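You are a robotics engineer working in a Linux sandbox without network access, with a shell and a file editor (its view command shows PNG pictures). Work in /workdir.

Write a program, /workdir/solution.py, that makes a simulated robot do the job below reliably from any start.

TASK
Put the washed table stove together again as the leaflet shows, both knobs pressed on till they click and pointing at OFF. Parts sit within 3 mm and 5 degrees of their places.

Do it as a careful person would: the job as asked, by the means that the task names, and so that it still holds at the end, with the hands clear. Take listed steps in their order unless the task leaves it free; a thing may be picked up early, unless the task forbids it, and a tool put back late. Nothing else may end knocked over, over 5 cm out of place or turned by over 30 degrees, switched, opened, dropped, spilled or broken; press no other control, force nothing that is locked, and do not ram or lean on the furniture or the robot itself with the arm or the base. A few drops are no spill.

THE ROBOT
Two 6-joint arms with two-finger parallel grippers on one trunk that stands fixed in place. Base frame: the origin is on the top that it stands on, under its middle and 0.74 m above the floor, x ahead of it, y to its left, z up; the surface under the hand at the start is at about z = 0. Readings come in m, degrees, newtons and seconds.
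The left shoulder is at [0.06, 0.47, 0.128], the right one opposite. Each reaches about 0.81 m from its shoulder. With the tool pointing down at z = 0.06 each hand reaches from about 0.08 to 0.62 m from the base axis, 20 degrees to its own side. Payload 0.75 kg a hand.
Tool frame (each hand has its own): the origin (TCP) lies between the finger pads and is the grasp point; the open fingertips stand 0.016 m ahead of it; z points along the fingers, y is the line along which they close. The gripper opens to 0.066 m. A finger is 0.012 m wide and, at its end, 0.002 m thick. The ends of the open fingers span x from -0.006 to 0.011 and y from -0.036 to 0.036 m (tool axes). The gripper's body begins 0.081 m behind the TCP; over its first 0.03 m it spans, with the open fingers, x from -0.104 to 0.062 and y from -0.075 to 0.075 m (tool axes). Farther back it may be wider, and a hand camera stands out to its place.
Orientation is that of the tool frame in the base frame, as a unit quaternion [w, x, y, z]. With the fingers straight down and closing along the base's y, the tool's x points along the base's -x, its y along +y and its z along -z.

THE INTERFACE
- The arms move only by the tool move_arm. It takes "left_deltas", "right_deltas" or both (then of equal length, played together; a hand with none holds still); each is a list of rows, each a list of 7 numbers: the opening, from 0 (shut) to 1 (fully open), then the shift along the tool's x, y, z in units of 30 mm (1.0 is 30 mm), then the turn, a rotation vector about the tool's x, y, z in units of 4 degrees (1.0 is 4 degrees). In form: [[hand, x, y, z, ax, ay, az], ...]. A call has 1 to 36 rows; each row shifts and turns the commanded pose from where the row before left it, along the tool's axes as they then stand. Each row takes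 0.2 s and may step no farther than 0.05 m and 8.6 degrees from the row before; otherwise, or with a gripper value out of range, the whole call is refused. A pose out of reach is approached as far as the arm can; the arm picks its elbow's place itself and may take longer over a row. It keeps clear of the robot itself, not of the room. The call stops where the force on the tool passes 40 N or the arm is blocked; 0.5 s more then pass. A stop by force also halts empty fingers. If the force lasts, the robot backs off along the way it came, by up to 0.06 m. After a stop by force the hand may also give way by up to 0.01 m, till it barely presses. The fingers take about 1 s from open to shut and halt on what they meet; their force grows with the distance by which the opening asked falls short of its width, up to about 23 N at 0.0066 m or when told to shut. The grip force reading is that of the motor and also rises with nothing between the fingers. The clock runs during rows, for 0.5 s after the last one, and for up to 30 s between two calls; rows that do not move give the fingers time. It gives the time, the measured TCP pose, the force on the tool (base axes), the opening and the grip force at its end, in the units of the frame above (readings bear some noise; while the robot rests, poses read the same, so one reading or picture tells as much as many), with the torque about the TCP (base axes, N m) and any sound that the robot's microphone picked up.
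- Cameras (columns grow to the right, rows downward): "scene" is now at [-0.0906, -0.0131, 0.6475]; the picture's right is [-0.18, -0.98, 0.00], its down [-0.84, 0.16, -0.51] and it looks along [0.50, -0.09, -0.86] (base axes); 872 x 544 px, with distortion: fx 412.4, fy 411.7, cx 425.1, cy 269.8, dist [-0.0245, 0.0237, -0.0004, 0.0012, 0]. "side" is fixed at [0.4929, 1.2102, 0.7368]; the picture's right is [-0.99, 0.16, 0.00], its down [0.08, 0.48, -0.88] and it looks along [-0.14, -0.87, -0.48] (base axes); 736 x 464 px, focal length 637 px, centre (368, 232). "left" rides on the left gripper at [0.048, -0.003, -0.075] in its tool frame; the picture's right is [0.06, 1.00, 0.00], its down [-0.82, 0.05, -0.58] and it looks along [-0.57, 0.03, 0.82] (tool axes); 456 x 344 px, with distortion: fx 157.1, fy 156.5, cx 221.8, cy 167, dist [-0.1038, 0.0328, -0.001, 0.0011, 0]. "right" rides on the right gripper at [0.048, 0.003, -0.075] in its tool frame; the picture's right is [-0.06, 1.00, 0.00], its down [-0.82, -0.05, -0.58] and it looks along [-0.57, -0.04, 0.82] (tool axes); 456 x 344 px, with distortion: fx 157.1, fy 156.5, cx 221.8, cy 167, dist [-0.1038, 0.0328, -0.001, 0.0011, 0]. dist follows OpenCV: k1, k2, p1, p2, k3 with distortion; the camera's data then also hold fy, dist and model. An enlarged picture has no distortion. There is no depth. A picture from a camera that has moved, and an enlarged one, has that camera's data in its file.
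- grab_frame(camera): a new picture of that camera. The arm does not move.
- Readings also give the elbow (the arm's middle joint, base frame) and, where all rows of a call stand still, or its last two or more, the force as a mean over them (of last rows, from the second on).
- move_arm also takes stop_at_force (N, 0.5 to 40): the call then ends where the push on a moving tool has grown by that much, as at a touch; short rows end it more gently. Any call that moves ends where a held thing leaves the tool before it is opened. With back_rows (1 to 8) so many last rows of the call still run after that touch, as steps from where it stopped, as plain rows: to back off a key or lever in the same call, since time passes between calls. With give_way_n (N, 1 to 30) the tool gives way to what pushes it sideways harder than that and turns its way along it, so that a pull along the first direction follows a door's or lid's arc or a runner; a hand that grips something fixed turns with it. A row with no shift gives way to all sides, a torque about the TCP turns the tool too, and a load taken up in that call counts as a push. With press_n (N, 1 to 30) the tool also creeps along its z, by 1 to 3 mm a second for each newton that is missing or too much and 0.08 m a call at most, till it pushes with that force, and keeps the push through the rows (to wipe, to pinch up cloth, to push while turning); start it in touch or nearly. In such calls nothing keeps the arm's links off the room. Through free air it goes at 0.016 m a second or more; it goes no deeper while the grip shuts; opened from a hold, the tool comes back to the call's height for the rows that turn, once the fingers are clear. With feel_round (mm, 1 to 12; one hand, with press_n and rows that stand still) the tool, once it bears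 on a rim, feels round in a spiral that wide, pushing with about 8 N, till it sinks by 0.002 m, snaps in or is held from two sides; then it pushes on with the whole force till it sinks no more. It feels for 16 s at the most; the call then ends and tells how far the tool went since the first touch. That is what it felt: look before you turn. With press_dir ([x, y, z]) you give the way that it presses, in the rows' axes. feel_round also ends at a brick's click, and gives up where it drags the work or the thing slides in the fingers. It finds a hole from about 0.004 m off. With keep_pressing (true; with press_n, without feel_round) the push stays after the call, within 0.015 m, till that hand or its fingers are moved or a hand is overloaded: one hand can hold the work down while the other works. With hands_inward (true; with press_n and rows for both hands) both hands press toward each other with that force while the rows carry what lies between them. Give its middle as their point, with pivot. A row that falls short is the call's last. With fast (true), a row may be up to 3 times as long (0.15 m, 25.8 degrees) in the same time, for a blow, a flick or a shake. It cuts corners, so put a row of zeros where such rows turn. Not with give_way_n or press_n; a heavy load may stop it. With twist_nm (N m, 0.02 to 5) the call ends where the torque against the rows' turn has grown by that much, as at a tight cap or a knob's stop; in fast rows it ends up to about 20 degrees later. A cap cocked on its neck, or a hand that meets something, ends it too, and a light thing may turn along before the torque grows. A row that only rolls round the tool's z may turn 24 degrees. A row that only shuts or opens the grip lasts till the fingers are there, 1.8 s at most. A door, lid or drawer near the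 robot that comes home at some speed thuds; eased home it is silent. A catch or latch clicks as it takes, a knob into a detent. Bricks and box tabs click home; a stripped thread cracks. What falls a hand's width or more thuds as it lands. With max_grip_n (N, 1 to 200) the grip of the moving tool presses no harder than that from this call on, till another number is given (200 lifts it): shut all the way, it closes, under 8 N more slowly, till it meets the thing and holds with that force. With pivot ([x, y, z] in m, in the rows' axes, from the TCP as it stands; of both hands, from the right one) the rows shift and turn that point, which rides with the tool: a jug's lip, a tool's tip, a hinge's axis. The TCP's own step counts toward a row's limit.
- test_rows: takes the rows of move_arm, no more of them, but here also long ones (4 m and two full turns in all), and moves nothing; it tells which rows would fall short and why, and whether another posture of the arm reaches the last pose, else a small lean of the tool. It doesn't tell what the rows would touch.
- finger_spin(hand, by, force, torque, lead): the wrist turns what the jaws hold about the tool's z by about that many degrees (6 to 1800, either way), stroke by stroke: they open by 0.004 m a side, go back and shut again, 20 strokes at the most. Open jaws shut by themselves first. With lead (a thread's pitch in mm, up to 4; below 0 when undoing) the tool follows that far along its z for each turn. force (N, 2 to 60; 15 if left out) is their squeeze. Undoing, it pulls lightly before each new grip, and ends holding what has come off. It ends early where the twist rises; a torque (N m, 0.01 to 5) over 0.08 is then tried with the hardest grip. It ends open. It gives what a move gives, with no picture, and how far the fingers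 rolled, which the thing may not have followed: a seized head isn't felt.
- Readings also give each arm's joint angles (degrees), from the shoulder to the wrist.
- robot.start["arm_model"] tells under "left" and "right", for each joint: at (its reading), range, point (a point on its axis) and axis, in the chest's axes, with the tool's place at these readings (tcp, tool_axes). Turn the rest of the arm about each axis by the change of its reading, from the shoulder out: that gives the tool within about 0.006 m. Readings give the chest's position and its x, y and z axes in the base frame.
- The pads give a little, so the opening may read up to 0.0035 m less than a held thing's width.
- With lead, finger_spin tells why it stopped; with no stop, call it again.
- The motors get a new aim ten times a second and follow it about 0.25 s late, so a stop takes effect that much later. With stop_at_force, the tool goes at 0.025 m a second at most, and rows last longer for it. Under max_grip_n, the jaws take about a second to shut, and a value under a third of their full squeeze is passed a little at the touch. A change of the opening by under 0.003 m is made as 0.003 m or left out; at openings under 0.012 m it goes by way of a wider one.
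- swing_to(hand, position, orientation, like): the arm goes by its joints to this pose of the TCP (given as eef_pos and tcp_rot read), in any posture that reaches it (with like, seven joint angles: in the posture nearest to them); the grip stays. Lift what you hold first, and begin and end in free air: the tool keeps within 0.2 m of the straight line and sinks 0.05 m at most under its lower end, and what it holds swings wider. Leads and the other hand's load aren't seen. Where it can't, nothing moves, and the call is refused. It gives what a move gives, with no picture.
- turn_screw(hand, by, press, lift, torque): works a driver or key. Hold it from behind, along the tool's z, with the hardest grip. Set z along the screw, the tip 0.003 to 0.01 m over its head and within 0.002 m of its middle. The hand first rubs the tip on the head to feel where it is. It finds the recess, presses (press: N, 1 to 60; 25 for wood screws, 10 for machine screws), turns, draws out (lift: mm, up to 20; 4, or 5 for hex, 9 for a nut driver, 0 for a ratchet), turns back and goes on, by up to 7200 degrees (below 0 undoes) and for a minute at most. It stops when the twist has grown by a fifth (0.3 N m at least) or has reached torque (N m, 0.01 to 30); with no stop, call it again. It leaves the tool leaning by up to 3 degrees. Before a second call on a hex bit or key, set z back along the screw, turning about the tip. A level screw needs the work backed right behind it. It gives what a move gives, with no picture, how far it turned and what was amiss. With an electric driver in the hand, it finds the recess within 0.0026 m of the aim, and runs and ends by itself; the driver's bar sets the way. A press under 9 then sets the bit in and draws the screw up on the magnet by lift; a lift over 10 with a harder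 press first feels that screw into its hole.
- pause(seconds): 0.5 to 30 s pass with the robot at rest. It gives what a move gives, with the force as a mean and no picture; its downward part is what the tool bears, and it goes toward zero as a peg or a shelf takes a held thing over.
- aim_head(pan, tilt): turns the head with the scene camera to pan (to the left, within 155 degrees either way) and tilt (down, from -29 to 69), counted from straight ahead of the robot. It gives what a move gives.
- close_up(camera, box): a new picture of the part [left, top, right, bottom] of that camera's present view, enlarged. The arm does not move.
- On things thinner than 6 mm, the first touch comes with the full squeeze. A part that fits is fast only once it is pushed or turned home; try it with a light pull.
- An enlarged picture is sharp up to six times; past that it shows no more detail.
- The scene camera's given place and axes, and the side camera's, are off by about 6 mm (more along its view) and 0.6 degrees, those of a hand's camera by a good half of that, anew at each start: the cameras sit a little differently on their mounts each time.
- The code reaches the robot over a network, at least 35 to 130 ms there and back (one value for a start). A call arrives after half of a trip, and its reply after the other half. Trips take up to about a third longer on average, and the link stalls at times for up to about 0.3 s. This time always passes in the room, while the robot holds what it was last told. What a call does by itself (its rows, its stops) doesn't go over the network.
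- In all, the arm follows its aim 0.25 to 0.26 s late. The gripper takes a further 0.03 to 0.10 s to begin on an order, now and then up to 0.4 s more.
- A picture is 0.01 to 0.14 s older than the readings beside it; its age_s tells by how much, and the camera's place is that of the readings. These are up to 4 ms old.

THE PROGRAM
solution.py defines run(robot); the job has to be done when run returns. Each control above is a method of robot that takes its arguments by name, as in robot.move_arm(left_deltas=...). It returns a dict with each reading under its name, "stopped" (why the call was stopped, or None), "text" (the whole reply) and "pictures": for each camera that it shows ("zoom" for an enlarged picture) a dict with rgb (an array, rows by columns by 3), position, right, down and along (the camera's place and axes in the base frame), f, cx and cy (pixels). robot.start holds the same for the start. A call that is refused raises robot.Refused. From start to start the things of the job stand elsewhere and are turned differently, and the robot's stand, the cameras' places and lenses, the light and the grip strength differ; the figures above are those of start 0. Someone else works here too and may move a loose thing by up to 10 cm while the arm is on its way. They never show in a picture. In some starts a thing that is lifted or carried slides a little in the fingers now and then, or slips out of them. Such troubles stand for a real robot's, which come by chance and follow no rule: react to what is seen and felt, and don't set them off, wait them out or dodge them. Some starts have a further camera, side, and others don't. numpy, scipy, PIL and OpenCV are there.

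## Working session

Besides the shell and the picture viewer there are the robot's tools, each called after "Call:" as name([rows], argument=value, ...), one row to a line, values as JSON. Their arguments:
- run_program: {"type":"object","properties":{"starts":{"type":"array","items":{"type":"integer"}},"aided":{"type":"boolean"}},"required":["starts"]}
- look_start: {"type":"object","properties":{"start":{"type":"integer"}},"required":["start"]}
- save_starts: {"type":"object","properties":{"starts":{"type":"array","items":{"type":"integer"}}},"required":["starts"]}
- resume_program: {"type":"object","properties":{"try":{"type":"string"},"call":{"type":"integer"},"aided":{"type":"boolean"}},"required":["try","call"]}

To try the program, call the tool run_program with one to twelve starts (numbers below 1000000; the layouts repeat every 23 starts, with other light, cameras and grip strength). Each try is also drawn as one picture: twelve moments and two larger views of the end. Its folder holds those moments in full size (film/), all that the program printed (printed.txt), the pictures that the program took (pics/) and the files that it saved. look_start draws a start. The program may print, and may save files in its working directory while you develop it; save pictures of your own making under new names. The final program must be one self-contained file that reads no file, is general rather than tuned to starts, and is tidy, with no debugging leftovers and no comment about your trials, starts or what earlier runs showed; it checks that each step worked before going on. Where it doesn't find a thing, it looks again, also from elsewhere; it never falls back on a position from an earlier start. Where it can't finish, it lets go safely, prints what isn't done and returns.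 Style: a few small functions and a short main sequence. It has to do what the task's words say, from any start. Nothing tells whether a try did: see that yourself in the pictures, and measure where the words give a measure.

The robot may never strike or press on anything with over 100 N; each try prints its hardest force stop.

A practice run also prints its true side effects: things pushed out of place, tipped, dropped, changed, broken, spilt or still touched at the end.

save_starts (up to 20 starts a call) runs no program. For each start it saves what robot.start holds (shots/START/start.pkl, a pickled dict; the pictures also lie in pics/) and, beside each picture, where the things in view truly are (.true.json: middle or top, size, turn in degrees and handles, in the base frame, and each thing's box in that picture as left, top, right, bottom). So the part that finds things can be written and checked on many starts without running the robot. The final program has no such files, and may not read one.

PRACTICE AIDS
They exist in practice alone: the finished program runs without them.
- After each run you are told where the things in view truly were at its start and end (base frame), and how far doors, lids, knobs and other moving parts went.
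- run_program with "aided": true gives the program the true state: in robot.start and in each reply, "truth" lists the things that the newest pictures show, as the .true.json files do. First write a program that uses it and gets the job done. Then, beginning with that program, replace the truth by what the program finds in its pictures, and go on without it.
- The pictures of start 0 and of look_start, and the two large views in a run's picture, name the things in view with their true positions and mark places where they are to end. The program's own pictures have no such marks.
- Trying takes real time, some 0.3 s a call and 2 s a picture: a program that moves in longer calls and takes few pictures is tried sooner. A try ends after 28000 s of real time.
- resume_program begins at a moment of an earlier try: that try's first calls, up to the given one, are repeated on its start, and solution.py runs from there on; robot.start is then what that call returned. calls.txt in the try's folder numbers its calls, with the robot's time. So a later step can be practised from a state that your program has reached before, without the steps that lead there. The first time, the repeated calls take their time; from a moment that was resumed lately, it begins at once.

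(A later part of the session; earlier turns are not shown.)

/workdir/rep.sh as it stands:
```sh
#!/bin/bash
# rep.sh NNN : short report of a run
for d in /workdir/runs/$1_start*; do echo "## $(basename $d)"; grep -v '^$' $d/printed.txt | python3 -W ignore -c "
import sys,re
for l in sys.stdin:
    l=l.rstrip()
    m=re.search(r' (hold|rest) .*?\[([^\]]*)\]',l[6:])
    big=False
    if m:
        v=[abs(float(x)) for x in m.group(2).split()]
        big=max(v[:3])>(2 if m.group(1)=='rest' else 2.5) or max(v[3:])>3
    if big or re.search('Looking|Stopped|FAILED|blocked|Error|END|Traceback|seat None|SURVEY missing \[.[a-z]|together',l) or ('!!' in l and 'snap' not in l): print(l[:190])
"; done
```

Call:
run_program(starts=[79,80,81,82,83,84,85,86,87,88,60,65], aided=true)

```text
start 79: the program ran to its end; ended at 1057 s after 650 calls; force stops 0; side effects: none; picture: runs/022_start79/film.png
truly, at the start (base frame, m): table stove middle [0.37, -0.094, 0.04], turned -86.0 degrees; drip dish middle [0.153, 0.261, 0.007], turned -130.0 degrees; large burner crown middle [0.08, 0.129, 0.011], turned -66.0 degrees; large flame cap middle [0.399, 0.348, 0.005], turned 5.0 degrees; pan stand middle [0.394, 0.218, 0.025], turned -82.0 degrees; knob bezel middle [0.308, 0.382, 0.004], turned -129.0 degrees; drip dish middle [0.232, -0.384, 0.007], turned -103.0 degrees; small burner crown middle [0.126, -0.105, 0.011], turned 79.0 degrees; small flame cap middle [0.186, -0.493, 0.005], turned 83.0 degrees; pan stand middle [0.444, -0.406, 0.025], turned 175.0 degrees; knob bezel middle [0.421, -0.603, 0.004], turned -89.0 degrees; stove knob middle [0.547, 0.238, 0.014], turned 159.0 degrees; stove knob middle [0.562, -0.572, 0.014], turned -159.0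 degrees; lamp lens middle [0.469, 0.505, 0.038], turned -90.0 degrees; thumb nut middle [0.299, 0.465, 0.009], turned -90.0 degrees; thumb nut middle [0.239, 0.465, 0.009], turned -90.0 degrees
truly, at the end (base frame, m): table stove middle [0.37, -0.094, 0.04], turned -86.0 degrees; drip dish middle [0.392, 0.002, 0.067], turned 8.0 degrees; large burner crown middle [0.392, 0.001, 0.081], turned -29.0 degrees; large flame cap middle [0.391, 0.001, 0.092], turned -35.0 degrees; pan stand middle [0.392, 0.001, 0.085], turned -176.0 degrees; knob bezel middle [0.264, -0.008, 0.064], turned -162.0 degrees; drip dish middle [0.405, -0.185, 0.067], turned -104.0 degrees; small burner crown middle [0.406, -0.185, 0.081], turned 39.0 degrees; small flame cap middle [0.406, -0.185, 0.092], turned -166.0 degrees; pan stand middle [0.407, -0.184, 0.085], turned -176.0 degrees; knob bezel middle [0.279, -0.194, 0.064], turned -85.0 degrees; stove knob middle [0.264, -0.009, 0.083], turned -86.0 degrees; stove knob middle [0.278, -0.194, 0.083], turned -86.0 degrees; thumb nut middle [0.299, 0.465, 0.009], turned -90.0 degrees; thumb nut middle [0.239, 0.465, 0.009], turned -90.0 degrees; lamp lens middle [0.469, 0.505, 0.038], turned -90.0 degrees

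start 80: the program ran to its end; ended at 917 s after 534 calls; force stops 0; side effects: none; picture: runs/022_start80/film.png
truly, at the start (base frame, m): table stove middle [0.297, -0.117, 0.04], turned 175.0 degrees; drip dish middle [0.075, 0.122, 0.007], turned -83.0 degrees; large burner crown middle [0.306, 0.356, 0.011], turned 153.0 degrees; large flame cap middle [0.401, 0.334, 0.005], turned 144.0 degrees; pan stand middle [0.436, 0.193, 0.025], turned 176.0 degrees; knob bezel middle [0.251, 0.175, 0.004], turned 76.0 degrees; drip dish middle [0.215, -0.458, 0.007], turned -15.0 degrees; small burner crown middle [0.352, -0.577, 0.011], turned -59.0 degrees; small flame cap middle [0.527, -0.321, 0.005], turned 61.0 degrees; pan stand middle [0.387, -0.398, 0.025], turned -108.0 degrees; knob bezel middle [0.241, -0.57, 0.004], turned 178.0 degrees; stove knob middle [0.617, 0.217, 0.014], turned -31.0 degrees; stove knob middle [0.544, -0.462, 0.014], turned 151.0 degrees; thumb nut middle [0.299, 0.465, 0.009], turned -90.0 degrees; thumb nut middle [0.239, 0.465, 0.009], turned -90.0 degrees; lamp lens middle [0.469, 0.505, 0.038], turned -90.0 degrees
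truly, at the end (base frame, m): table stove middle [0.297, -0.117, 0.04], turned 175.0 degrees; drip dish middle [0.202, -0.138, 0.067], turned 1.0 degrees; large burner crown middle [0.387, -0.154, 0.081], turned 57.0 degrees; large flame cap middle [0.388, -0.154, 0.092], turned 50.0 degrees; pan stand middle [0.202, -0.136, 0.085], turned 85.0 degrees; knob bezel middle [0.214, -0.01, 0.064], turned 56.0 degrees; drip dish middle [0.387, -0.154, 0.067], turned 56.0 degrees; small burner crown middle [0.201, -0.136, 0.081], turned -5.0 degrees; small flame cap middle [0.202, -0.136, 0.092], turned 56.0 degrees; pan stand middle [0.388, -0.154, 0.085], turned -5.0 degrees; knob bezel middle [0.399, -0.026, 0.064], turned 98.0 degrees; stove knob middle [0.213, -0.01, 0.083], turned 175.0 degrees; stove knob middle [0.399, -0.027, 0.083], turned 175.0 degrees; thumb nut middle [0.299, 0.465, 0.009], turned -90.0 degrees; thumb nut middle [0.239, 0.465, 0.009], turned -90.0 degrees; lamp lens middle [0.469, 0.505, 0.038], turned -90.0 degrees

start 81: the program ran to its end; ended at 838 s after 488 calls; force stops 0; side effects: none; picture: runs/022_start81/film.png
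truly, at the start (base frame, m): table stove middle [0.297, -0.045, 0.04], turned 175.0 degrees; drip dish middle [0.253, 0.238, 0.007], turned -104.0 degrees; large burner crown middle [0.203, 0.421, 0.011], turned 136.0 degrees; large flame cap middle [0.548, 0.38, 0.005], turned 62.0 degrees; pan stand middle [0.446, 0.221, 0.025], turned 98.0 degrees; knob bezel middle [0.491, 0.463, 0.004], turned -180.0 degrees; drip dish middle [0.225, -0.347, 0.007], turned -87.0 degrees; small burner crown middle [0.299, -0.47, 0.011], turned 3.0 degrees; small flame cap middle [0.108, -0.318, 0.005], turned 30.0 degrees; pan stand middle [0.435, -0.378, 0.025], turned -79.0 degrees; knob bezel middle [0.611, -0.29, 0.004], turned -28.0 degrees; stove knob middle [0.326, 0.378, 0.014], turned -89.0 degrees; stove knob middle [0.419, -0.501, 0.014], turned 128.0 degrees; leaflet middle [0.651, -0.026, 0.133], turned -90.0 degrees
truly, at the end (base frame, m): table stove middle [0.297, -0.045, 0.04], turned 175.0 degrees; drip dish middle [0.387, -0.082, 0.067], turned -23.0 degrees; large burner crown middle [0.388, -0.082, 0.081], turned -73.0 degrees; large flame cap middle [0.389, -0.082, 0.092], turned 19.0 degrees; pan stand middle [0.203, -0.065, 0.085], turned -5.0 degrees; knob bezel middle [0.4, 0.044, 0.064], turned -170.0 degrees; drip dish middle [0.202, -0.065, 0.067], turned -32.0 degrees; small burner crown middle [0.202, -0.065, 0.081], turned 73.0 degrees; small flame cap middle [0.202, -0.065, 0.092], turned 12.0 degrees; pan stand middle [0.387, -0.082, 0.085], turned -5.0 degrees; knob bezel middle [0.213, 0.062, 0.064], turned 25.0 degrees; stove knob middle [0.399, 0.045, 0.083], turned 175.0 degrees; stove knob middle [0.214, 0.062, 0.083], turned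 175.0 degrees; thumb nut middle [0.299, 0.515, 0.009], turned -90.0 degrees; thumb nut middle [0.239, 0.515, 0.009], turned -90.0 degrees; lamp lens middle [0.469, 0.555, 0.038], turned -90.0 degrees

start 82: the program ran to its end; ended at 845 s after 497 calls; force stops 0; side effects: none; picture: runs/022_start82/film.png
truly, at the start (base frame, m): table stove middle [0.34, -0.045, 0.04], turned -88.0 degrees; drip dish middle [0.263, 0.233, 0.007], turned 92.0 degrees; large burner crown middle [0.306, 0.415, 0.011], turned 148.0 degrees; large flame cap middle [0.491, 0.431, 0.005], turned 31.0 degrees; pan stand middle [0.419, 0.239, 0.025], turned -90.0 degrees; knob bezel middle [0.082, 0.301, 0.004], turned 15.0 degrees; drip dish middle [0.176, -0.326, 0.007], turned 82.0 degrees; small burner crown middle [0.325, -0.374, 0.011], turned 178.0 degrees; small flame cap middle [0.214, -0.516, 0.005], turned 171.0 degrees; pan stand middle [0.44, -0.342, 0.025], turned -96.0 degrees; knob bezel middle [0.424, -0.593, 0.004], turned -145.0 degrees; stove knob middle [0.579, 0.313, 0.014], turned 173.0 degrees; stove knob middle [0.576, -0.324, 0.014], turned -20.0 degrees; leaflet middle [0.61, 0.007, 0.133], turned -91.0 degrees
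truly, at the end (base frame, m): table stove middle [0.34, -0.045, 0.04], turned -88.0 degrees; drip dish middle [0.366, 0.049, 0.067], turned 140.0 degrees; large burner crown middle [0.366, 0.048, 0.081], turned 105.0 degrees; large flame cap middle [0.366, 0.049, 0.092], turned -27.0 degrees; pan stand middle [0.366, 0.049, 0.085], turned -178.0 degrees; knob bezel middle [0.238, 0.046, 0.064], turned 47.0 degrees; drip dish middle [0.373, -0.136, 0.067], turned 104.0 degrees; small burner crown middle [0.373, -0.137, 0.081], turned -135.0 degrees; small flame cap middle [0.373, -0.136, 0.092], turned -112.0 degrees; pan stand middle [0.371, -0.137, 0.085], turned -88.0 degrees; knob bezel middle [0.245, -0.141, 0.064], turned -131.0 degrees; stove knob middle [0.238, 0.045, 0.083], turned -88.0 degrees; stove knob middle [0.244, -0.141, 0.083], turned -88.0 degrees; thumb nut middle [0.299, 0.515, 0.009], turned -90.0 degrees; thumb nut middle [0.239, 0.515, 0.009], turned -90.0 degrees; lamp lens middle [0.469, 0.555, 0.038], turned -90.0 degrees

start 83: the program ran to its end; ended at 1085 s after 647 calls; force stops 0; side effects: none; picture: runs/022_start83/film.png
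truly, at the start (base frame, m): table stove middle [0.286, -0.171, 0.04], turned 171.0 degrees; drip dish middle [0.248, 0.126, 0.007], turned -125.0 degrees; large burner crown middle [0.353, 0.265, 0.011], turned -96.0 degrees; large flame cap middle [0.484, 0.284, 0.005], turned -99.0 degrees; pan stand middle [0.458, 0.144, 0.025], turned -91.0 degrees; knob bezel middle [0.224, 0.281, 0.004], turned -160.0 degrees; drip dish middle [0.18, -0.614, 0.007], turned -53.0 degrees; small burner crown middle [0.245, -0.446, 0.011], turned -148.0 degrees; small flame cap middle [0.574, -0.487, 0.005], turned -150.0 degrees; pan stand middle [0.375, -0.537, 0.025], turned 102.0 degrees; knob bezel middle [0.413, -0.662, 0.004], turned 86.0 degrees; stove knob middle [0.659, 0.099, 0.014], turned -129.0 degrees; stove knob middle [0.5, -0.71, 0.014], turned -53.0 degrees; lamp lens middle [0.469, 0.405, 0.038], turned -90.0 degrees; carbon cartridge middle [0.484, 0.545, 0.02], turned -90.0 degrees; fan guard middle [0.304, 0.51, 0.011], turned -90.0 degrees
truly, at the end (base frame, m): table stove middle [0.286, -0.171, 0.04], turned 171.0 degrees; drip dish middle [0.373, -0.215, 0.067], turned -80.0 degrees; large burner crown middle [0.374, -0.215, 0.081], turned -165.0 degrees; large flame cap middle [0.374, -0.215, 0.092], turned 162.0 degrees; pan stand middle [0.189, -0.185, 0.085], turned 171.0 degrees; knob bezel middle [0.21, -0.059, 0.064], turned -171.0 degrees; drip dish middle [0.189, -0.184, 0.067], turned 54.0 degrees; small burner crown middle [0.19, -0.184, 0.081], turned -98.0 degrees; small flame cap middle [0.191, -0.184, 0.092], turned -39.0 degrees; pan stand middle [0.374, -0.214, 0.085], turned 171.0 degrees; knob bezel middle [0.394, -0.088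, 0.064], turned 152.0 degrees; stove knob middle [0.394, -0.089, 0.083], turned 172.0 degrees; stove knob middle [0.21, -0.059, 0.083], turned 170.0 degrees; thumb nut middle [0.299, 0.365, 0.009], turned -90.0 degrees; lamp lens middle [0.469, 0.405, 0.038], turned -90.0 degrees; thumb nut middle [0.239, 0.365, 0.009], turned -90.0 degrees

start 84: the program ran to its end; ended at 989 s after 608 calls; force stops 0; side effects: none; picture: runs/022_start84/film.png
truly, at the start (base frame, m): table stove middle [0.302, -0.054, 0.04], turned -90.0 degrees; drip dish middle [0.033, 0.175, 0.007], turned 43.0 degrees; large burner crown middle [0.235, 0.404, 0.011], turned 85.0 degrees; large flame cap middle [0.46, 0.443, 0.005], turned 72.0 degrees; pan stand middle [0.4, 0.232, 0.025], turned -87.0 degrees; knob bezel middle [0.245, 0.191, 0.004], turned -107.0 degrees; drip dish middle [0.179, -0.339, 0.007], turned -120.0 degrees; small burner crown middle [0.254, -0.528, 0.011], turned -162.0 degrees; small flame cap middle [0.379, -0.557, 0.005], turned 142.0 degrees; pan stand middle [0.376, -0.357, 0.025], turned -93.0 degrees; knob bezel middle [0.494, -0.515, 0.004], turned 13.0 degrees; stove knob middle [0.478, 0.349, 0.014], turned -49.0 degrees; stove knob middle [0.624, -0.309, 0.014], turned -48.0 degrees; leaflet middle [0.607, -0.037, 0.133], turned -91.0 degrees
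truly, at the end (base frame, m): table stove middle [0.302, -0.054, 0.04], turned -90.0 degrees; drip dish middle [0.332, 0.039, 0.067], turned 137.0 degrees; large burner crown middle [0.331, 0.04, 0.081], turned 114.0 degrees; large flame cap middle [0.332, 0.039, 0.092], turned 12.0 degrees; pan stand middle [0.331, 0.039, 0.085], turned 180.0 degrees; knob bezel middle [0.204, 0.04, 0.064], turned -76.0 degrees; drip dish middle [0.331, -0.146, 0.067], turned 27.0 degrees; small burner crown middle [0.331, -0.147, 0.081], turned -117.0 degrees; small flame cap middle [0.331, -0.146, 0.092], turned 158.0 degrees; pan stand middle [0.331, -0.146, 0.085], turned 0.0 degrees; knob bezel middle [0.202, -0.146, 0.064], turned 102.0 degrees; stove knob middle [0.203, 0.039, 0.083], turned -90.0 degrees; stove knob middle [0.203, -0.147, 0.083], turned -90.0 degrees; lamp lens middle [0.419, 0.555, 0.038], turned -90.0 degrees; thumb nut middle [0.249, 0.515, 0.009], turned -90.0 degrees; thumb nut middle [0.189, 0.515, 0.009], turned -90.0 degrees

start 85: the program ran to its end; ended at 915 s after 545 calls; force stops 0; side effects: none; picture: runs/022_start85/film.png
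truly, at the start (base frame, m): table stove middle [0.362, -0.1, 0.04], turned -90.0 degrees; drip dish middle [0.27, 0.192, 0.007], turned -176.0 degrees; large burner crown middle [0.09, 0.306, 0.011], turned 37.0 degrees; large flame cap middle [0.347, 0.337, 0.005], turned 130.0 degrees; pan stand middle [0.43, 0.197, 0.025], turned -88.0 degrees; knob bezel middle [0.629, 0.338, 0.004], turned -167.0 degrees; drip dish middle [0.252, -0.372, 0.007], turned -85.0 degrees; small burner crown middle [0.144, -0.338, 0.011], turned 89.0 degrees; small flame cap middle [0.18, -0.592, 0.005], turned 135.0 degrees; pan stand middle [0.432, -0.408, 0.025], turned -76.0 degrees; knob bezel middle [0.612, -0.41, 0.004], turned 61.0 degrees; stove knob middle [0.476, 0.334, 0.014], turned -76.0 degrees; stove knob middle [0.62, -0.532, 0.014], turned -75.0 degrees; leaflet middle [0.642, -0.05, 0.133], turned -90.0 degrees
truly, at the end (base frame, m): table stove middle [0.362, -0.1, 0.04], turned -90.0 degrees; drip dish middle [0.392, -0.006, 0.067], turned 113.0 degrees; large burner crown middle [0.392, -0.007, 0.081], turned -158.0 degrees; large flame cap middle [0.391, -0.007, 0.092], turned 100.0 degrees; pan stand middle [0.391, -0.007, 0.085], turned -180.0 degrees; knob bezel middle [0.263, -0.007, 0.064], turned 148.0 degrees; drip dish middle [0.392, -0.192, 0.067], turned -67.0 degrees; small burner crown middle [0.391, -0.193, 0.081], turned 74.0 degrees; small flame cap middle [0.39, -0.193, 0.092], turned -166.0 degrees; pan stand middle [0.391, -0.193, 0.085], turned -90.0 degrees; knob bezel middle [0.264, -0.193, 0.064], turned 122.0 degrees; stove knob middle [0.263, -0.007, 0.083], turned -89.0 degrees; stove knob middle [0.263, -0.193, 0.083],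 turned -90.0 degrees; thumb nut middle [0.299, 0.465, 0.009], turned -90.0 degrees; thumb nut middle [0.239, 0.465, 0.009], turned -90.0 degrees; lamp lens middle [0.469, 0.505, 0.038], turned -90.0 degrees

start 86: the program ran to its end; ended at 815 s after 482 calls; force stops 0; side effects: none; picture: runs/022_start86/film.png
truly, at the start (base frame, m): table stove middle [0.301, -0.047, 0.04], turned -90.0 degrees; drip dish middle [0.237, 0.252, 0.007], turned -89.0 degrees; large burner crown middle [0.393, 0.402, 0.011], turned 11.0 degrees; large flame cap middle [0.192, 0.384, 0.005], turned 117.0 degrees; pan stand middle [0.386, 0.267, 0.025], turned -93.0 degrees; knob bezel middle [0.102, 0.205, 0.004], turned 153.0 degrees; drip dish middle [0.227, -0.326, 0.007], turned -92.0 degrees; small burner crown middle [0.121, -0.315, 0.011], turned -76.0 degrees; small flame cap middle [0.517, -0.488, 0.005], turned -171.0 degrees; pan stand middle [0.392, -0.373, 0.025], turned -89.0 degrees; knob bezel middle [0.324, -0.52, 0.004], turned 151.0 degrees; stove knob middle [0.498, 0.398, 0.014], turned -164.0 degrees; stove knob middle [0.532, -0.332, 0.014], turned -152.0 degrees; lamp lens middle [0.419, 0.555, 0.038], turned -90.0 degrees; thumb nut middle [0.249, 0.515, 0.009], turned -90.0 degrees; thumb nut middle [0.189, 0.515, 0.009], turned -90.0 degrees
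truly, at the end (base frame, m): table stove middle [0.301, -0.047, 0.04], turned -90.0 degrees; drip dish middle [0.329, 0.046, 0.067], turned -57.0 degrees; large burner crown middle [0.33, 0.046, 0.081], turned -4.0 degrees; large flame cap middle [0.329, 0.046, 0.092], turned 177.0 degrees; pan stand middle [0.33, 0.046, 0.085], turned -179.0 degrees; knob bezel middle [0.202, 0.045, 0.064], turned 138.0 degrees; drip dish middle [0.331, -0.139, 0.067], turned -64.0 degrees; small burner crown middle [0.33, -0.14, 0.081], turned -121.0 degrees; small flame cap middle [0.331, -0.14, 0.092], turned -125.0 degrees; pan stand middle [0.331, -0.139, 0.085], turned 0.0 degrees; knob bezel middle [0.203, -0.14, 0.064], turned -149.0 degrees; stove knob middle [0.201, 0.045, 0.083], turned -90.0 degrees; stove knob middle [0.202, -0.141, 0.083], turned -90.0 degrees; lamp lens middle [0.419, 0.555, 0.038], turned -90.0 degrees; thumb nut middle [0.249, 0.515, 0.009], turned -90.0 degrees; thumb nut middle [0.189, 0.515, 0.009], turned -90.0 degrees

start 87: the program ran to its end; ended at 821 s after 488 calls; force stops 0; side effects: none; picture: runs/022_start87/film.png
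truly, at the start (base frame, m): table stove middle [0.385, -0.091, 0.04], turned -88.0 degrees; drip dish middle [0.166, 0.221, 0.007], turned -85.0 degrees; large burner crown middle [0.348, 0.403, 0.011], turned -86.0 degrees; large flame cap middle [0.31, 0.196, 0.005], turned 174.0 degrees; pan stand middle [0.461, 0.189, 0.025], turned 0.0 degrees; knob bezel middle [0.584, 0.357, 0.004], turned -128.0 degrees; drip dish middle [0.118, -0.269, 0.007], turned 133.0 degrees; small burner crown middle [0.386, -0.538, 0.011], turned -61.0 degrees; small flame cap middle [0.633, -0.55, 0.005], turned -124.0 degrees; pan stand middle [0.437, -0.413, 0.025], turned -89.0 degrees; knob bezel middle [0.29, -0.463, 0.004], turned 168.0 degrees; stove knob middle [0.475, 0.321, 0.014], turned 47.0 degrees; stove knob middle [0.632, -0.468, 0.014], turned -133.0 degrees; lamp lens middle [0.469, 0.505, 0.038], turned -90.0 degrees; thumb nut middle [0.299, 0.465, 0.009], turned -90.0 degrees; thumb nut middle [0.239, 0.465, 0.009], turned -90.0 degrees
truly, at the end (base frame, m): table stove middle [0.385, -0.091, 0.04], turned -88.0 degrees; drip dish middle [0.41, 0.004, 0.067], turned 36.0 degrees; large burner crown middle [0.411, 0.002, 0.081], turned -130.0 degrees; large flame cap middle [0.41, 0.002, 0.092], turned 161.0 degrees; pan stand middle [0.409, 0.003, 0.085], turned -88.0 degrees; knob bezel middle [0.283, -0.001, 0.064], turned -155.0 degrees; drip dish middle [0.417, -0.183, 0.067], turned -115.0 degrees; small burner crown middle [0.417, -0.183, 0.081], turned 1.0 degrees; small flame cap middle [0.418, -0.182, 0.092], turned -77.0 degrees; pan stand middle [0.417, -0.182, 0.085], turned -88.0 degrees; knob bezel middle [0.289, -0.187, 0.064], turned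 -161.0 degrees; stove knob middle [0.283, -0.001, 0.083], turned -87.0 degrees; stove knob middle [0.289, -0.187, 0.083], turned -88.0 degrees; thumb nut middle [0.299, 0.465, 0.009], turned -90.0 degrees; thumb nut middle [0.239, 0.465, 0.009], turned -90.0 degrees; lamp lens middle [0.469, 0.505, 0.038], turned -90.0 degrees

start 88: the program ran to its end; ended at 929 s after 558 calls; force stops 0; side effects: none; picture: runs/022_start88/film.png
truly, at the start (base frame, m): table stove middle [0.28, 0.047, 0.04], turned 7.0 degrees; drip dish middle [0.257, 0.307, 0.007], turned -66.0 degrees; large burner crown middle [0.313, 0.449, 0.011], turned -51.0 degrees; large flame cap middle [0.448, 0.514, 0.005], turned -107.0 degrees; pan stand middle [0.434, 0.3, 0.025], turned -90.0 degrees; knob bezel middle [0.584, 0.373, 0.004], turned -159.0 degrees; drip dish middle [0.297, -0.226, 0.007], turned 139.0 degrees; small burner crown middle [0.361, -0.366, 0.011], turned -167.0 degrees; small flame cap middle [0.125, -0.344, 0.005], turned 147.0 degrees; pan stand middle [0.522, -0.317, 0.025], turned -4.0 degrees; knob bezel middle [0.209, -0.385, 0.004], turned 57.0 degrees; stove knob middle [0.404, 0.412, 0.014], turned 46.0 degrees; stove knob middle [0.537, -0.449, 0.014], turned -178.0 degrees; leaflet middle [0.645, 0.082, 0.133], turned -94.0 degrees
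truly, at the end (base frame, m): table stove middle [0.28, 0.047, 0.04], turned 7.0 degrees; drip dish middle [0.183, 0.063, 0.067], turned -108.0 degrees; large burner crown middle [0.184, 0.064, 0.081], turned -115.0 degrees; large flame cap middle [0.184, 0.063, 0.092], turned -115.0 degrees; pan stand middle [0.369, 0.088, 0.085], turned -173.0 degrees; knob bezel middle [0.385, -0.039, 0.064], turned 164.0 degrees; drip dish middle [0.368, 0.089, 0.067], turned 44.0 degrees; small burner crown middle [0.368, 0.088, 0.081], turned 111.0 degrees; small flame cap middle [0.368, 0.087, 0.092], turned -11.0 degrees; pan stand middle [0.184, 0.063, 0.085], turned 97.0 degrees; knob bezel middle [0.201, -0.062, 0.064], turned 34.0 degrees; stove knob middle [0.2, -0.063, 0.083], turned 7.0 degrees; stove knob middle [0.385, -0.039, 0.083], turned 7.0 degrees; thumb nut middle [0.299, 0.565, 0.009], turned -90.0 degrees; lamp lens middle [0.469, 0.605, 0.038], turned -90.0 degrees

start 60: the program ran to its end; ended at 1397 s after 835 calls; force stops 0; side effects: none; picture: runs/022_start60/film.png
truly, at the start (base frame, m): table stove middle [0.286, -0.171, 0.04], turned 171.0 degrees; drip dish middle [0.248, 0.126, 0.007], turned -125.0 degrees; large burner crown middle [0.353, 0.265, 0.011], turned -96.0 degrees; large flame cap middle [0.484, 0.284, 0.005], turned -99.0 degrees; pan stand middle [0.458, 0.144, 0.025], turned -91.0 degrees; knob bezel middle [0.224, 0.281, 0.004], turned -160.0 degrees; drip dish middle [0.18, -0.614, 0.007], turned -53.0 degrees; small burner crown middle [0.245, -0.446, 0.011], turned -148.0 degrees; small flame cap middle [0.574, -0.487, 0.005], turned -150.0 degrees; pan stand middle [0.375, -0.537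, 0.025], turned 102.0 degrees; knob bezel middle [0.413, -0.662, 0.004], turned 86.0 degrees; stove knob middle [0.659, 0.099, 0.014], turned -129.0 degrees; stove knob middle [0.5, -0.71, 0.014], turned -53.0 degrees; lamp lens middle [0.469, 0.405, 0.038], turned -90.0 degrees; carbon cartridge middle [0.484, 0.545, 0.02], turned -90.0 degrees; fan guard middle [0.304, 0.51, 0.011], turned -90.0 degrees
truly, at the end (base frame, m): table stove middle [0.286, -0.171, 0.04], turned 171.0 degrees; drip dish middle [0.19, -0.185, 0.067], turned 125.0 degrees; large burner crown middle [0.374, -0.214, 0.081], turned -180.0 degrees; large flame cap middle [0.374, -0.215, 0.092], turned -178.0 degrees; pan stand middle [0.189, -0.184, 0.085], turned 171.0 degrees; knob bezel middle [0.211, -0.059, 0.064], turned -155.0 degrees; drip dish middle [0.373, -0.214, 0.067], turned 25.0 degrees; small burner crown middle [0.19, -0.184, 0.081], turned -83.0 degrees; small flame cap middle [0.191, -0.184, 0.092], turned -84.0 degrees; pan stand middle [0.373, -0.215, 0.085], turned 171.0 degrees; knob bezel middle [0.393, -0.089, 0.064], turned 152.0 degrees; stove knob middle [0.394, -0.089, 0.083], turned 172.0 degrees; stove knob middle [0.21, -0.059, 0.083], turned 170.0 degrees; thumb nut middle [0.299, 0.365, 0.009], turned -90.0 degrees; lamp lens middle [0.469, 0.405, 0.038], turned -90.0 degrees; thumb nut middle [0.239, 0.365, 0.009], turned -90.0 degrees

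start 65: the program ran to its end; ended at 990 s after 595 calls; force stops 0; side effects: none; picture: runs/022_start65/film.png
truly, at the start (base frame, m): table stove middle [0.28, 0.047, 0.04], turned 7.0 degrees; drip dish middle [0.257, 0.307, 0.007], turned -66.0 degrees; large burner crown middle [0.313, 0.449, 0.011], turned -51.0 degrees; large flame cap middle [0.448, 0.514, 0.005], turned -107.0 degrees; pan stand middle [0.434, 0.3, 0.025], turned -90.0 degrees; knob bezel middle [0.584, 0.373, 0.004], turned -159.0 degrees; drip dish middle [0.297, -0.226, 0.007], turned 139.0 degrees; small burner crown middle [0.361, -0.366, 0.011], turned -167.0 degrees; small flame cap middle [0.125, -0.344, 0.005], turned 147.0 degrees; pan stand middle [0.522, -0.317, 0.025], turned -4.0 degrees; knob bezel middle [0.209, -0.385, 0.004], turned 57.0 degrees; stove knob middle [0.404, 0.412, 0.014], turned 46.0 degrees; stove knob middle [0.537, -0.449, 0.014], turned -178.0 degrees; leaflet middle [0.645, 0.082, 0.133], turned -94.0 degrees
truly, at the end (base frame, m): table stove middle [0.28, 0.047, 0.04], turned 7.0 degrees; drip dish middle [0.184, 0.064, 0.067], turned -108.0 degrees; large burner crown middle [0.184, 0.064, 0.081], turned -118.0 degrees; large flame cap middle [0.184, 0.064, 0.092], turned -129.0 degrees; pan stand middle [0.368, 0.087, 0.085], turned -173.0 degrees; knob bezel middle [0.385, -0.039, 0.064], turned 165.0 degrees; drip dish middle [0.367, 0.088, 0.067], turned 47.0 degrees; small burner crown middle [0.369, 0.089, 0.081], turned 109.0 degrees; small flame cap middle [0.369, 0.089, 0.092], turned -15.0 degrees; pan stand middle [0.184, 0.064, 0.085], turned 97.0 degrees; knob bezel middle [0.2, -0.062, 0.064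], turned 34.0 degrees; stove knob middle [0.2, -0.063, 0.083], turned 8.0 degrees; stove knob middle [0.385, -0.039, 0.083], turned 7.0 degrees; thumb nut middle [0.299, 0.565, 0.009], turned -90.0 degrees; thumb nut middle [0.239, 0.565, 0.009], turned -90.0 degrees; lamp lens middle [0.469, 0.605, 0.038], turned -90.0 degrees
```

```bash
cd /workdir; cp -r src src_old5; ls runs/022_start79; ./rep.sh 022 | cut -c1-175 | awk '/^##/{n=0} n++<14'
```

```text
calls.txt
film
film.png
log.pkl
pics
printed.txt
solution.py
## 022_start60
[141]   hold drip dish 0.80*/0.80/0.81/0.26/0.80/0.80/0.81 [ 2.9  0.8 -0.1  1.0 -0.1  0.1] at [ 171 -609   41] err [-7.2  1.0  1.6] tilt 1.6/2
[171] !! [] stopped in row 7 (left hand): the held thing left the tool; the commanded pose is now the measured one
Looking again: the left arm was held up (stopped in row 7 (left hand): the held thing left the tool; the commanded pose is now the measured one).
[281]   hold drip dish 0.79*/0.78/0.79/0.38/0.80/0.78/0.24 [-2.9  0.5  0.1  0.6  0.5 -0.2] at [ 250  129   39] err [ 3.0 -0.4  0.2] tilt 0.9/1
[301] ==== large burner crown left cost 7.0 grasp 0 seat None from [ 352.0  264.0    0.0] cpu 2.6
[381] ==== large flame cap left cost 8.0 grasp 0 seat None from [ 483.0  282.0    0.0] cpu 2.3
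[391] !! [] stopped in row 6 (left hand): the held thing left the tool; the commanded pose is now the measured one
Looking again: the left arm was held up (stopped in row 6 (left hand): the held thing left the tool; the commanded pose is now the measured one).
[472] ==== large flame cap left cost 8.2 grasp 5 seat None from [ 484.0  282.0    0.0] cpu 2.5
[560] !! [] stopped in row 6 (right hand): the held thing left the tool; the commanded pose is now the measured one
Looking again: the right arm was held up (stopped in row 6 (right hand): the held thing left the tool; the commanded pose is now the measured one).
[737]   blocked knob bezel [ 0.7 -1.4 11.9]
[767]   hold stove knob 0.57/0.83*/0.81/0.42/0.44/0.81/0.37 [-0.6  0.0  2.6  0.5  0.9 -0.4] at [221 -62 115] err [ 0.8  0.1  0.2] tilt 0.8/1 yaw 0.6
## 022_start65
[141]   hold drip dish 0.88*/0.88/0.88/0.51/0.87/0.86/0.86 [ 3.8 -0.7 -0.1 -0.6  0.1  0.1] at [ 296 -230   39] err [ 0.3  0.2  2.2] tilt 1.0/1
[155]   blocked drip dish [ 0.7  1.2  4.9]
[162]   blocked drip dish [ 2.2  0.1  2.6]
[186]   hold drip dish 0.86*/0.86/0.86/0.25/0.87/0.86/0.87 [ 4.1  0.7 -0.1  0.6 -0.1  0.0] at [ 255  309   39] err [ 1.9 -0.9  1.5] tilt 1.1/1
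[240]   approach small burner crown 0.00/0.00 [ 0.0  0.0  0.0  0.0  0.0  0.0] at [ 361 -363    3] err [  4.3  63.5   3.1] tilt 0.6/0 FAILED
Looking again: the small burner crown is not where it was.
[452]   hold pan stand 0.48/0.53/0.70*/0.22/0.49/0.70/0.37 [-0.8  0.2  0.6  0.3  4.5  0.2] at [ 183   60  107] err [ 0.4 -0.3 -0.0] tilt 5.1/5 yaw 0.3
The stove is put together.
[595] END real 1605 cpu 206
## 022_start79
[135]   approach drip dish 0.03/0.03 [ 0.0  0.0 -0.0 -0.0  0.0 -0.0] at [ 154  260    1] err [-65.8  47.0   1.3] tilt 0.3/0 FAILED
Looking again: the drip dish is not where it was.
[251]   hold drip dish 0.80*/0.80/0.80/0.23/0.77/0.80/0.36 [ 5.0  0.9 -0.2  1.2 -0.4  0.1] at [ 226 -386   38] err [-1.1  0.8  1.4] tilt 1.6/1
[325]   blocked large burner crown [ 0.4 -0.7  4.8]
[330]   blocked large burner crown [-0.6 -0.4  4.8]
[333]   blocked large burner crown [ 1.1 -0.9 10.2]
[338]   blocked large burner crown [ 0.2  0.2  4.8]
[343]   blocked large burner crown [ 0.7 -1.1  4.7]
[348]   blocked large burner crown [ 1.7 -0.3  4.7]
[351]   hold large burner crown 0.33/0.69*/0.69/0.43/0.46/0.68/0.25 [ 1.3  0.0  4.6  0.1  0.5 -0.0] at [ 385   12  115] err [ 0.4 -0.6 -0.1] tilt 0.6/1
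[587]   blocked stove knob [  0.3   0.1  10.0]
[591]   blocked stove knob [ 0.2 -0.5 10.5]
[595]   blocked stove knob [-1.2  0.2 10.4]
## 022_start80
[174]   hold drip dish 0.18/0.20/0.76*/0.27/0.76/0.26/0.22 [ 2.3 -1.3  0.1 -9.6 -5.1  2.1] at [ 212 -456   28] err [-2.3  0.8  1.0] tilt 10.8/11
[177]   hold drip dish 0.18/0.25/0.81*/0.22/0.82/0.24/0.25 [-2.9  1.3  1.0 10.0 -4.5  3.9] at [ 362 -175  120] err [-0.1 -1.2  0.5] tilt 11.3/11
[196] ==== large burner crown left cost 6.9 grasp 0 seat None from [ 306.0  355.0    1.0] cpu 2.3
[276] ==== large flame cap left cost 8.0 grasp 0 seat None from [ 401.0  334.0    1.0] cpu 2.4
The stove is put together.
[534] END real 1465 cpu 175
## 022_start81
[141]   hold drip dish 0.84*/0.84/0.84/0.21/0.84/0.86/0.87 [ 3.7  0.7 -0.3  0.9 -0.0  0.0] at [ 251  241   39] err [ 1.1 -0.5  1.4] tilt 1.4/1
[292]   hold small flame cap 0.90*/0.95/0.96/0.92/0.92/0.91/0.89 [-1.7  0.1  2.8 -0.0  0.0 -0.0] at [228 -54 131] err [ 0.9  0.4  1.4] tilt 0.2/2
The stove is put together.
[488] END real 1369 cpu 163
## 022_start82
[403]   hold knob bezel 0.64/0.65/0.73/0.65/0.75/0.77*/0.73 [-0.9 -0.0 -0.2 -0.6  4.9 -0.3] at [ 242 -110  116] err [-0.3  0.9  1.9] tilt 4.6/1
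[414]   blocked knob bezel [ 0.4  0.1  2.7]
[419]   blocked knob bezel [-0.8  0.1  2.5]
[422]   blocked knob bezel [  1.1   1.9  10.2]
[495]   rest stove knob 0.57/0.78*/0.79 [ 0.5 -0.5  2.5 -0.5 -0.2 -0.1] at [ 238   45   69] err [-0.1  0.3  0.0] tilt 0.2/0 yaw -0.3
The stove is put together.
[497] END real 1416 cpu 166
## 022_start83
[135]   approach drip dish 0.06/0.09 [ 0.0  0.0  0.0  0.0  0.0  0.0] at [ 248  126    2] err [ 32.7 -42.5   2.5] tilt 0.5/0 FAILED
Looking again: the drip dish is not where it was.
[282]   hold drip dish 0.85*/0.84/0.85/0.19/0.83/0.84/0.84 [ 3.1  0.8 -0.3  1.0 -0.3  0.1] at [ 173 -609   39] err [-6.3  2.1  1.5] tilt 1.2/1
[302] ==== large burner crown left cost 7.0 grasp 0 seat None from [ 353.0  265.0    0.0] cpu 2.4
[382] ==== large flame cap left cost 8.0 grasp 0 seat None from [ 484.0  284.0    0.0] cpu 2.3
The stove is put together.
[647] END real 1697 cpu 221
## 022_start84
[133]   approach drip dish 0.04/0.04 [-0.0  0.0  0.0  0.0 -0.0 -0.0] at [ 179 -341    0] err [69.4 -2.0  0.4] tilt 0.5/0 FAILED
Looking again: the drip dish is not where it was.
[247]   hold drip dish 0.85*/0.86/0.86/0.42/0.86/0.86/0.23 [-4.3  0.6  0.0  0.4  0.1 -0.0] at [  33  170   39] err [-1.2  0.4  0.6] tilt 0.7/1
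[278]   hold drip dish 0.21/0.25/0.79*/0.30/0.77/0.78/0.35 [-4.3  1.2  0.1  9.8  2.1  0.9] at [ 106 -338   28] err [-0.4 -1.7  0.3] tilt 9.6/10
[282]   hold drip dish 0.21/0.22/0.75*/0.27/0.26/0.74/0.25 [  0.8  -1.9   1.7 -10.5   0.6   0.8] at [ 311 -174  122] err [-1.4 -1.4 -1.2] tilt 10.6/11
[514]   hold knob bezel 0.25/0.80*/0.81/0.36/0.36/0.80/0.34 [ 0.1  0.0  5.2 -0.2  0.1 -0.0] at [ 205   39  110] err [-0.8 -0.1  0.5] tilt 0.3/0
[577]   hold stove knob 0.52/0.53/0.77*/0.41/0.58/0.58/0.78 [-0.6  0.3  2.8  1.4  4.4 -0.3] at [ 178 -148  117] err [ 0.1 -1.4 -0.2] tilt 4.4/5 yaw -0.6
[587]   blocked stove knob [-0.2  0.9 11.0]
[591]   blocked stove knob [  0.4   1.1  12.1]
[595]   blocked stove knob [-0.5  1.4 11.9]
The stove is put together.
[608] END real 1640 cpu 211
## 022_start85
[143]   hold drip dish 0.86*/0.86/0.86/0.23/0.86/0.87/0.87 [ 2.6 -0.5 -0.2 -0.4 -0.3 -0.1] at [ 248 -374   38] err [-1.7 -1.1  0.2] tilt 0.7/1
[174]   hold drip dish 0.75*/0.75/0.76/0.17/0.76/0.76/0.76 [ 3.0 -0.8 -0.3 -1.3 -0.4 -0.2] at [ 268  193   39] err [-0.3 -1.3  1.1] tilt 1.7/1
[461]   approach stove knob 0.00/0.00 [ 0.0  0.0  0.0  0.0  0.0 -0.0] at [ 617 -534   -2] err [ 28.0 -55.3  -1.8] tilt 0.3/0 yaw -0.4 FAILED
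Looking again: the stove knob is not where it was.
The stove is put together.
[545] END real 1450 cpu 181
## 022_start86
The stove is put together.
[482] END real 1333 cpu 155
## 022_start87
[174]   hold drip dish 0.80*/0.80/0.81/0.80/0.81/0.80/0.31 [-4.5  0.8 -0.3  0.9  0.2 -0.1] at [ 122 -267   38] err [-1.2  0.9  0.7] tilt 1.6/1
The stove is put together.
[488] END real 1384 cpu 165
## 022_start88
[141]   hold drip dish 0.87*/0.86/0.87/0.41/0.86/0.86/0.25 [ 3.2 -0.6 -0.6 -0.7 -0.4 -0.1] at [ 297 -226   40] err [ 0.4  2.8  1.8] tilt 1.4/1
[172]   hold drip dish 0.82*/0.82/0.82/0.17/0.81/0.83/0.83 [ 4.6  0.8 -0.4  0.9 -0.0  0.0] at [ 254  310   40] err [ 0.4  0.4  0.9] tilt 1.3/1
[425]   approach stove knob 0.00/0.00 [ 0.0 -0.0  0.0 -0.0 -0.0 -0.0] at [ 405  411    1] err [ 16.1  65.9   0.9] tilt 0.3/0 yaw 2.3 FAILED
Looking again: the stove knob is not where it was.
[538]   blocked stove knob [  2.3   0.2  10.7]
[542]   blocked stove knob [  0.7   0.8  10.6]
The stove is put together.
[558] END real 1544 cpu 182
```

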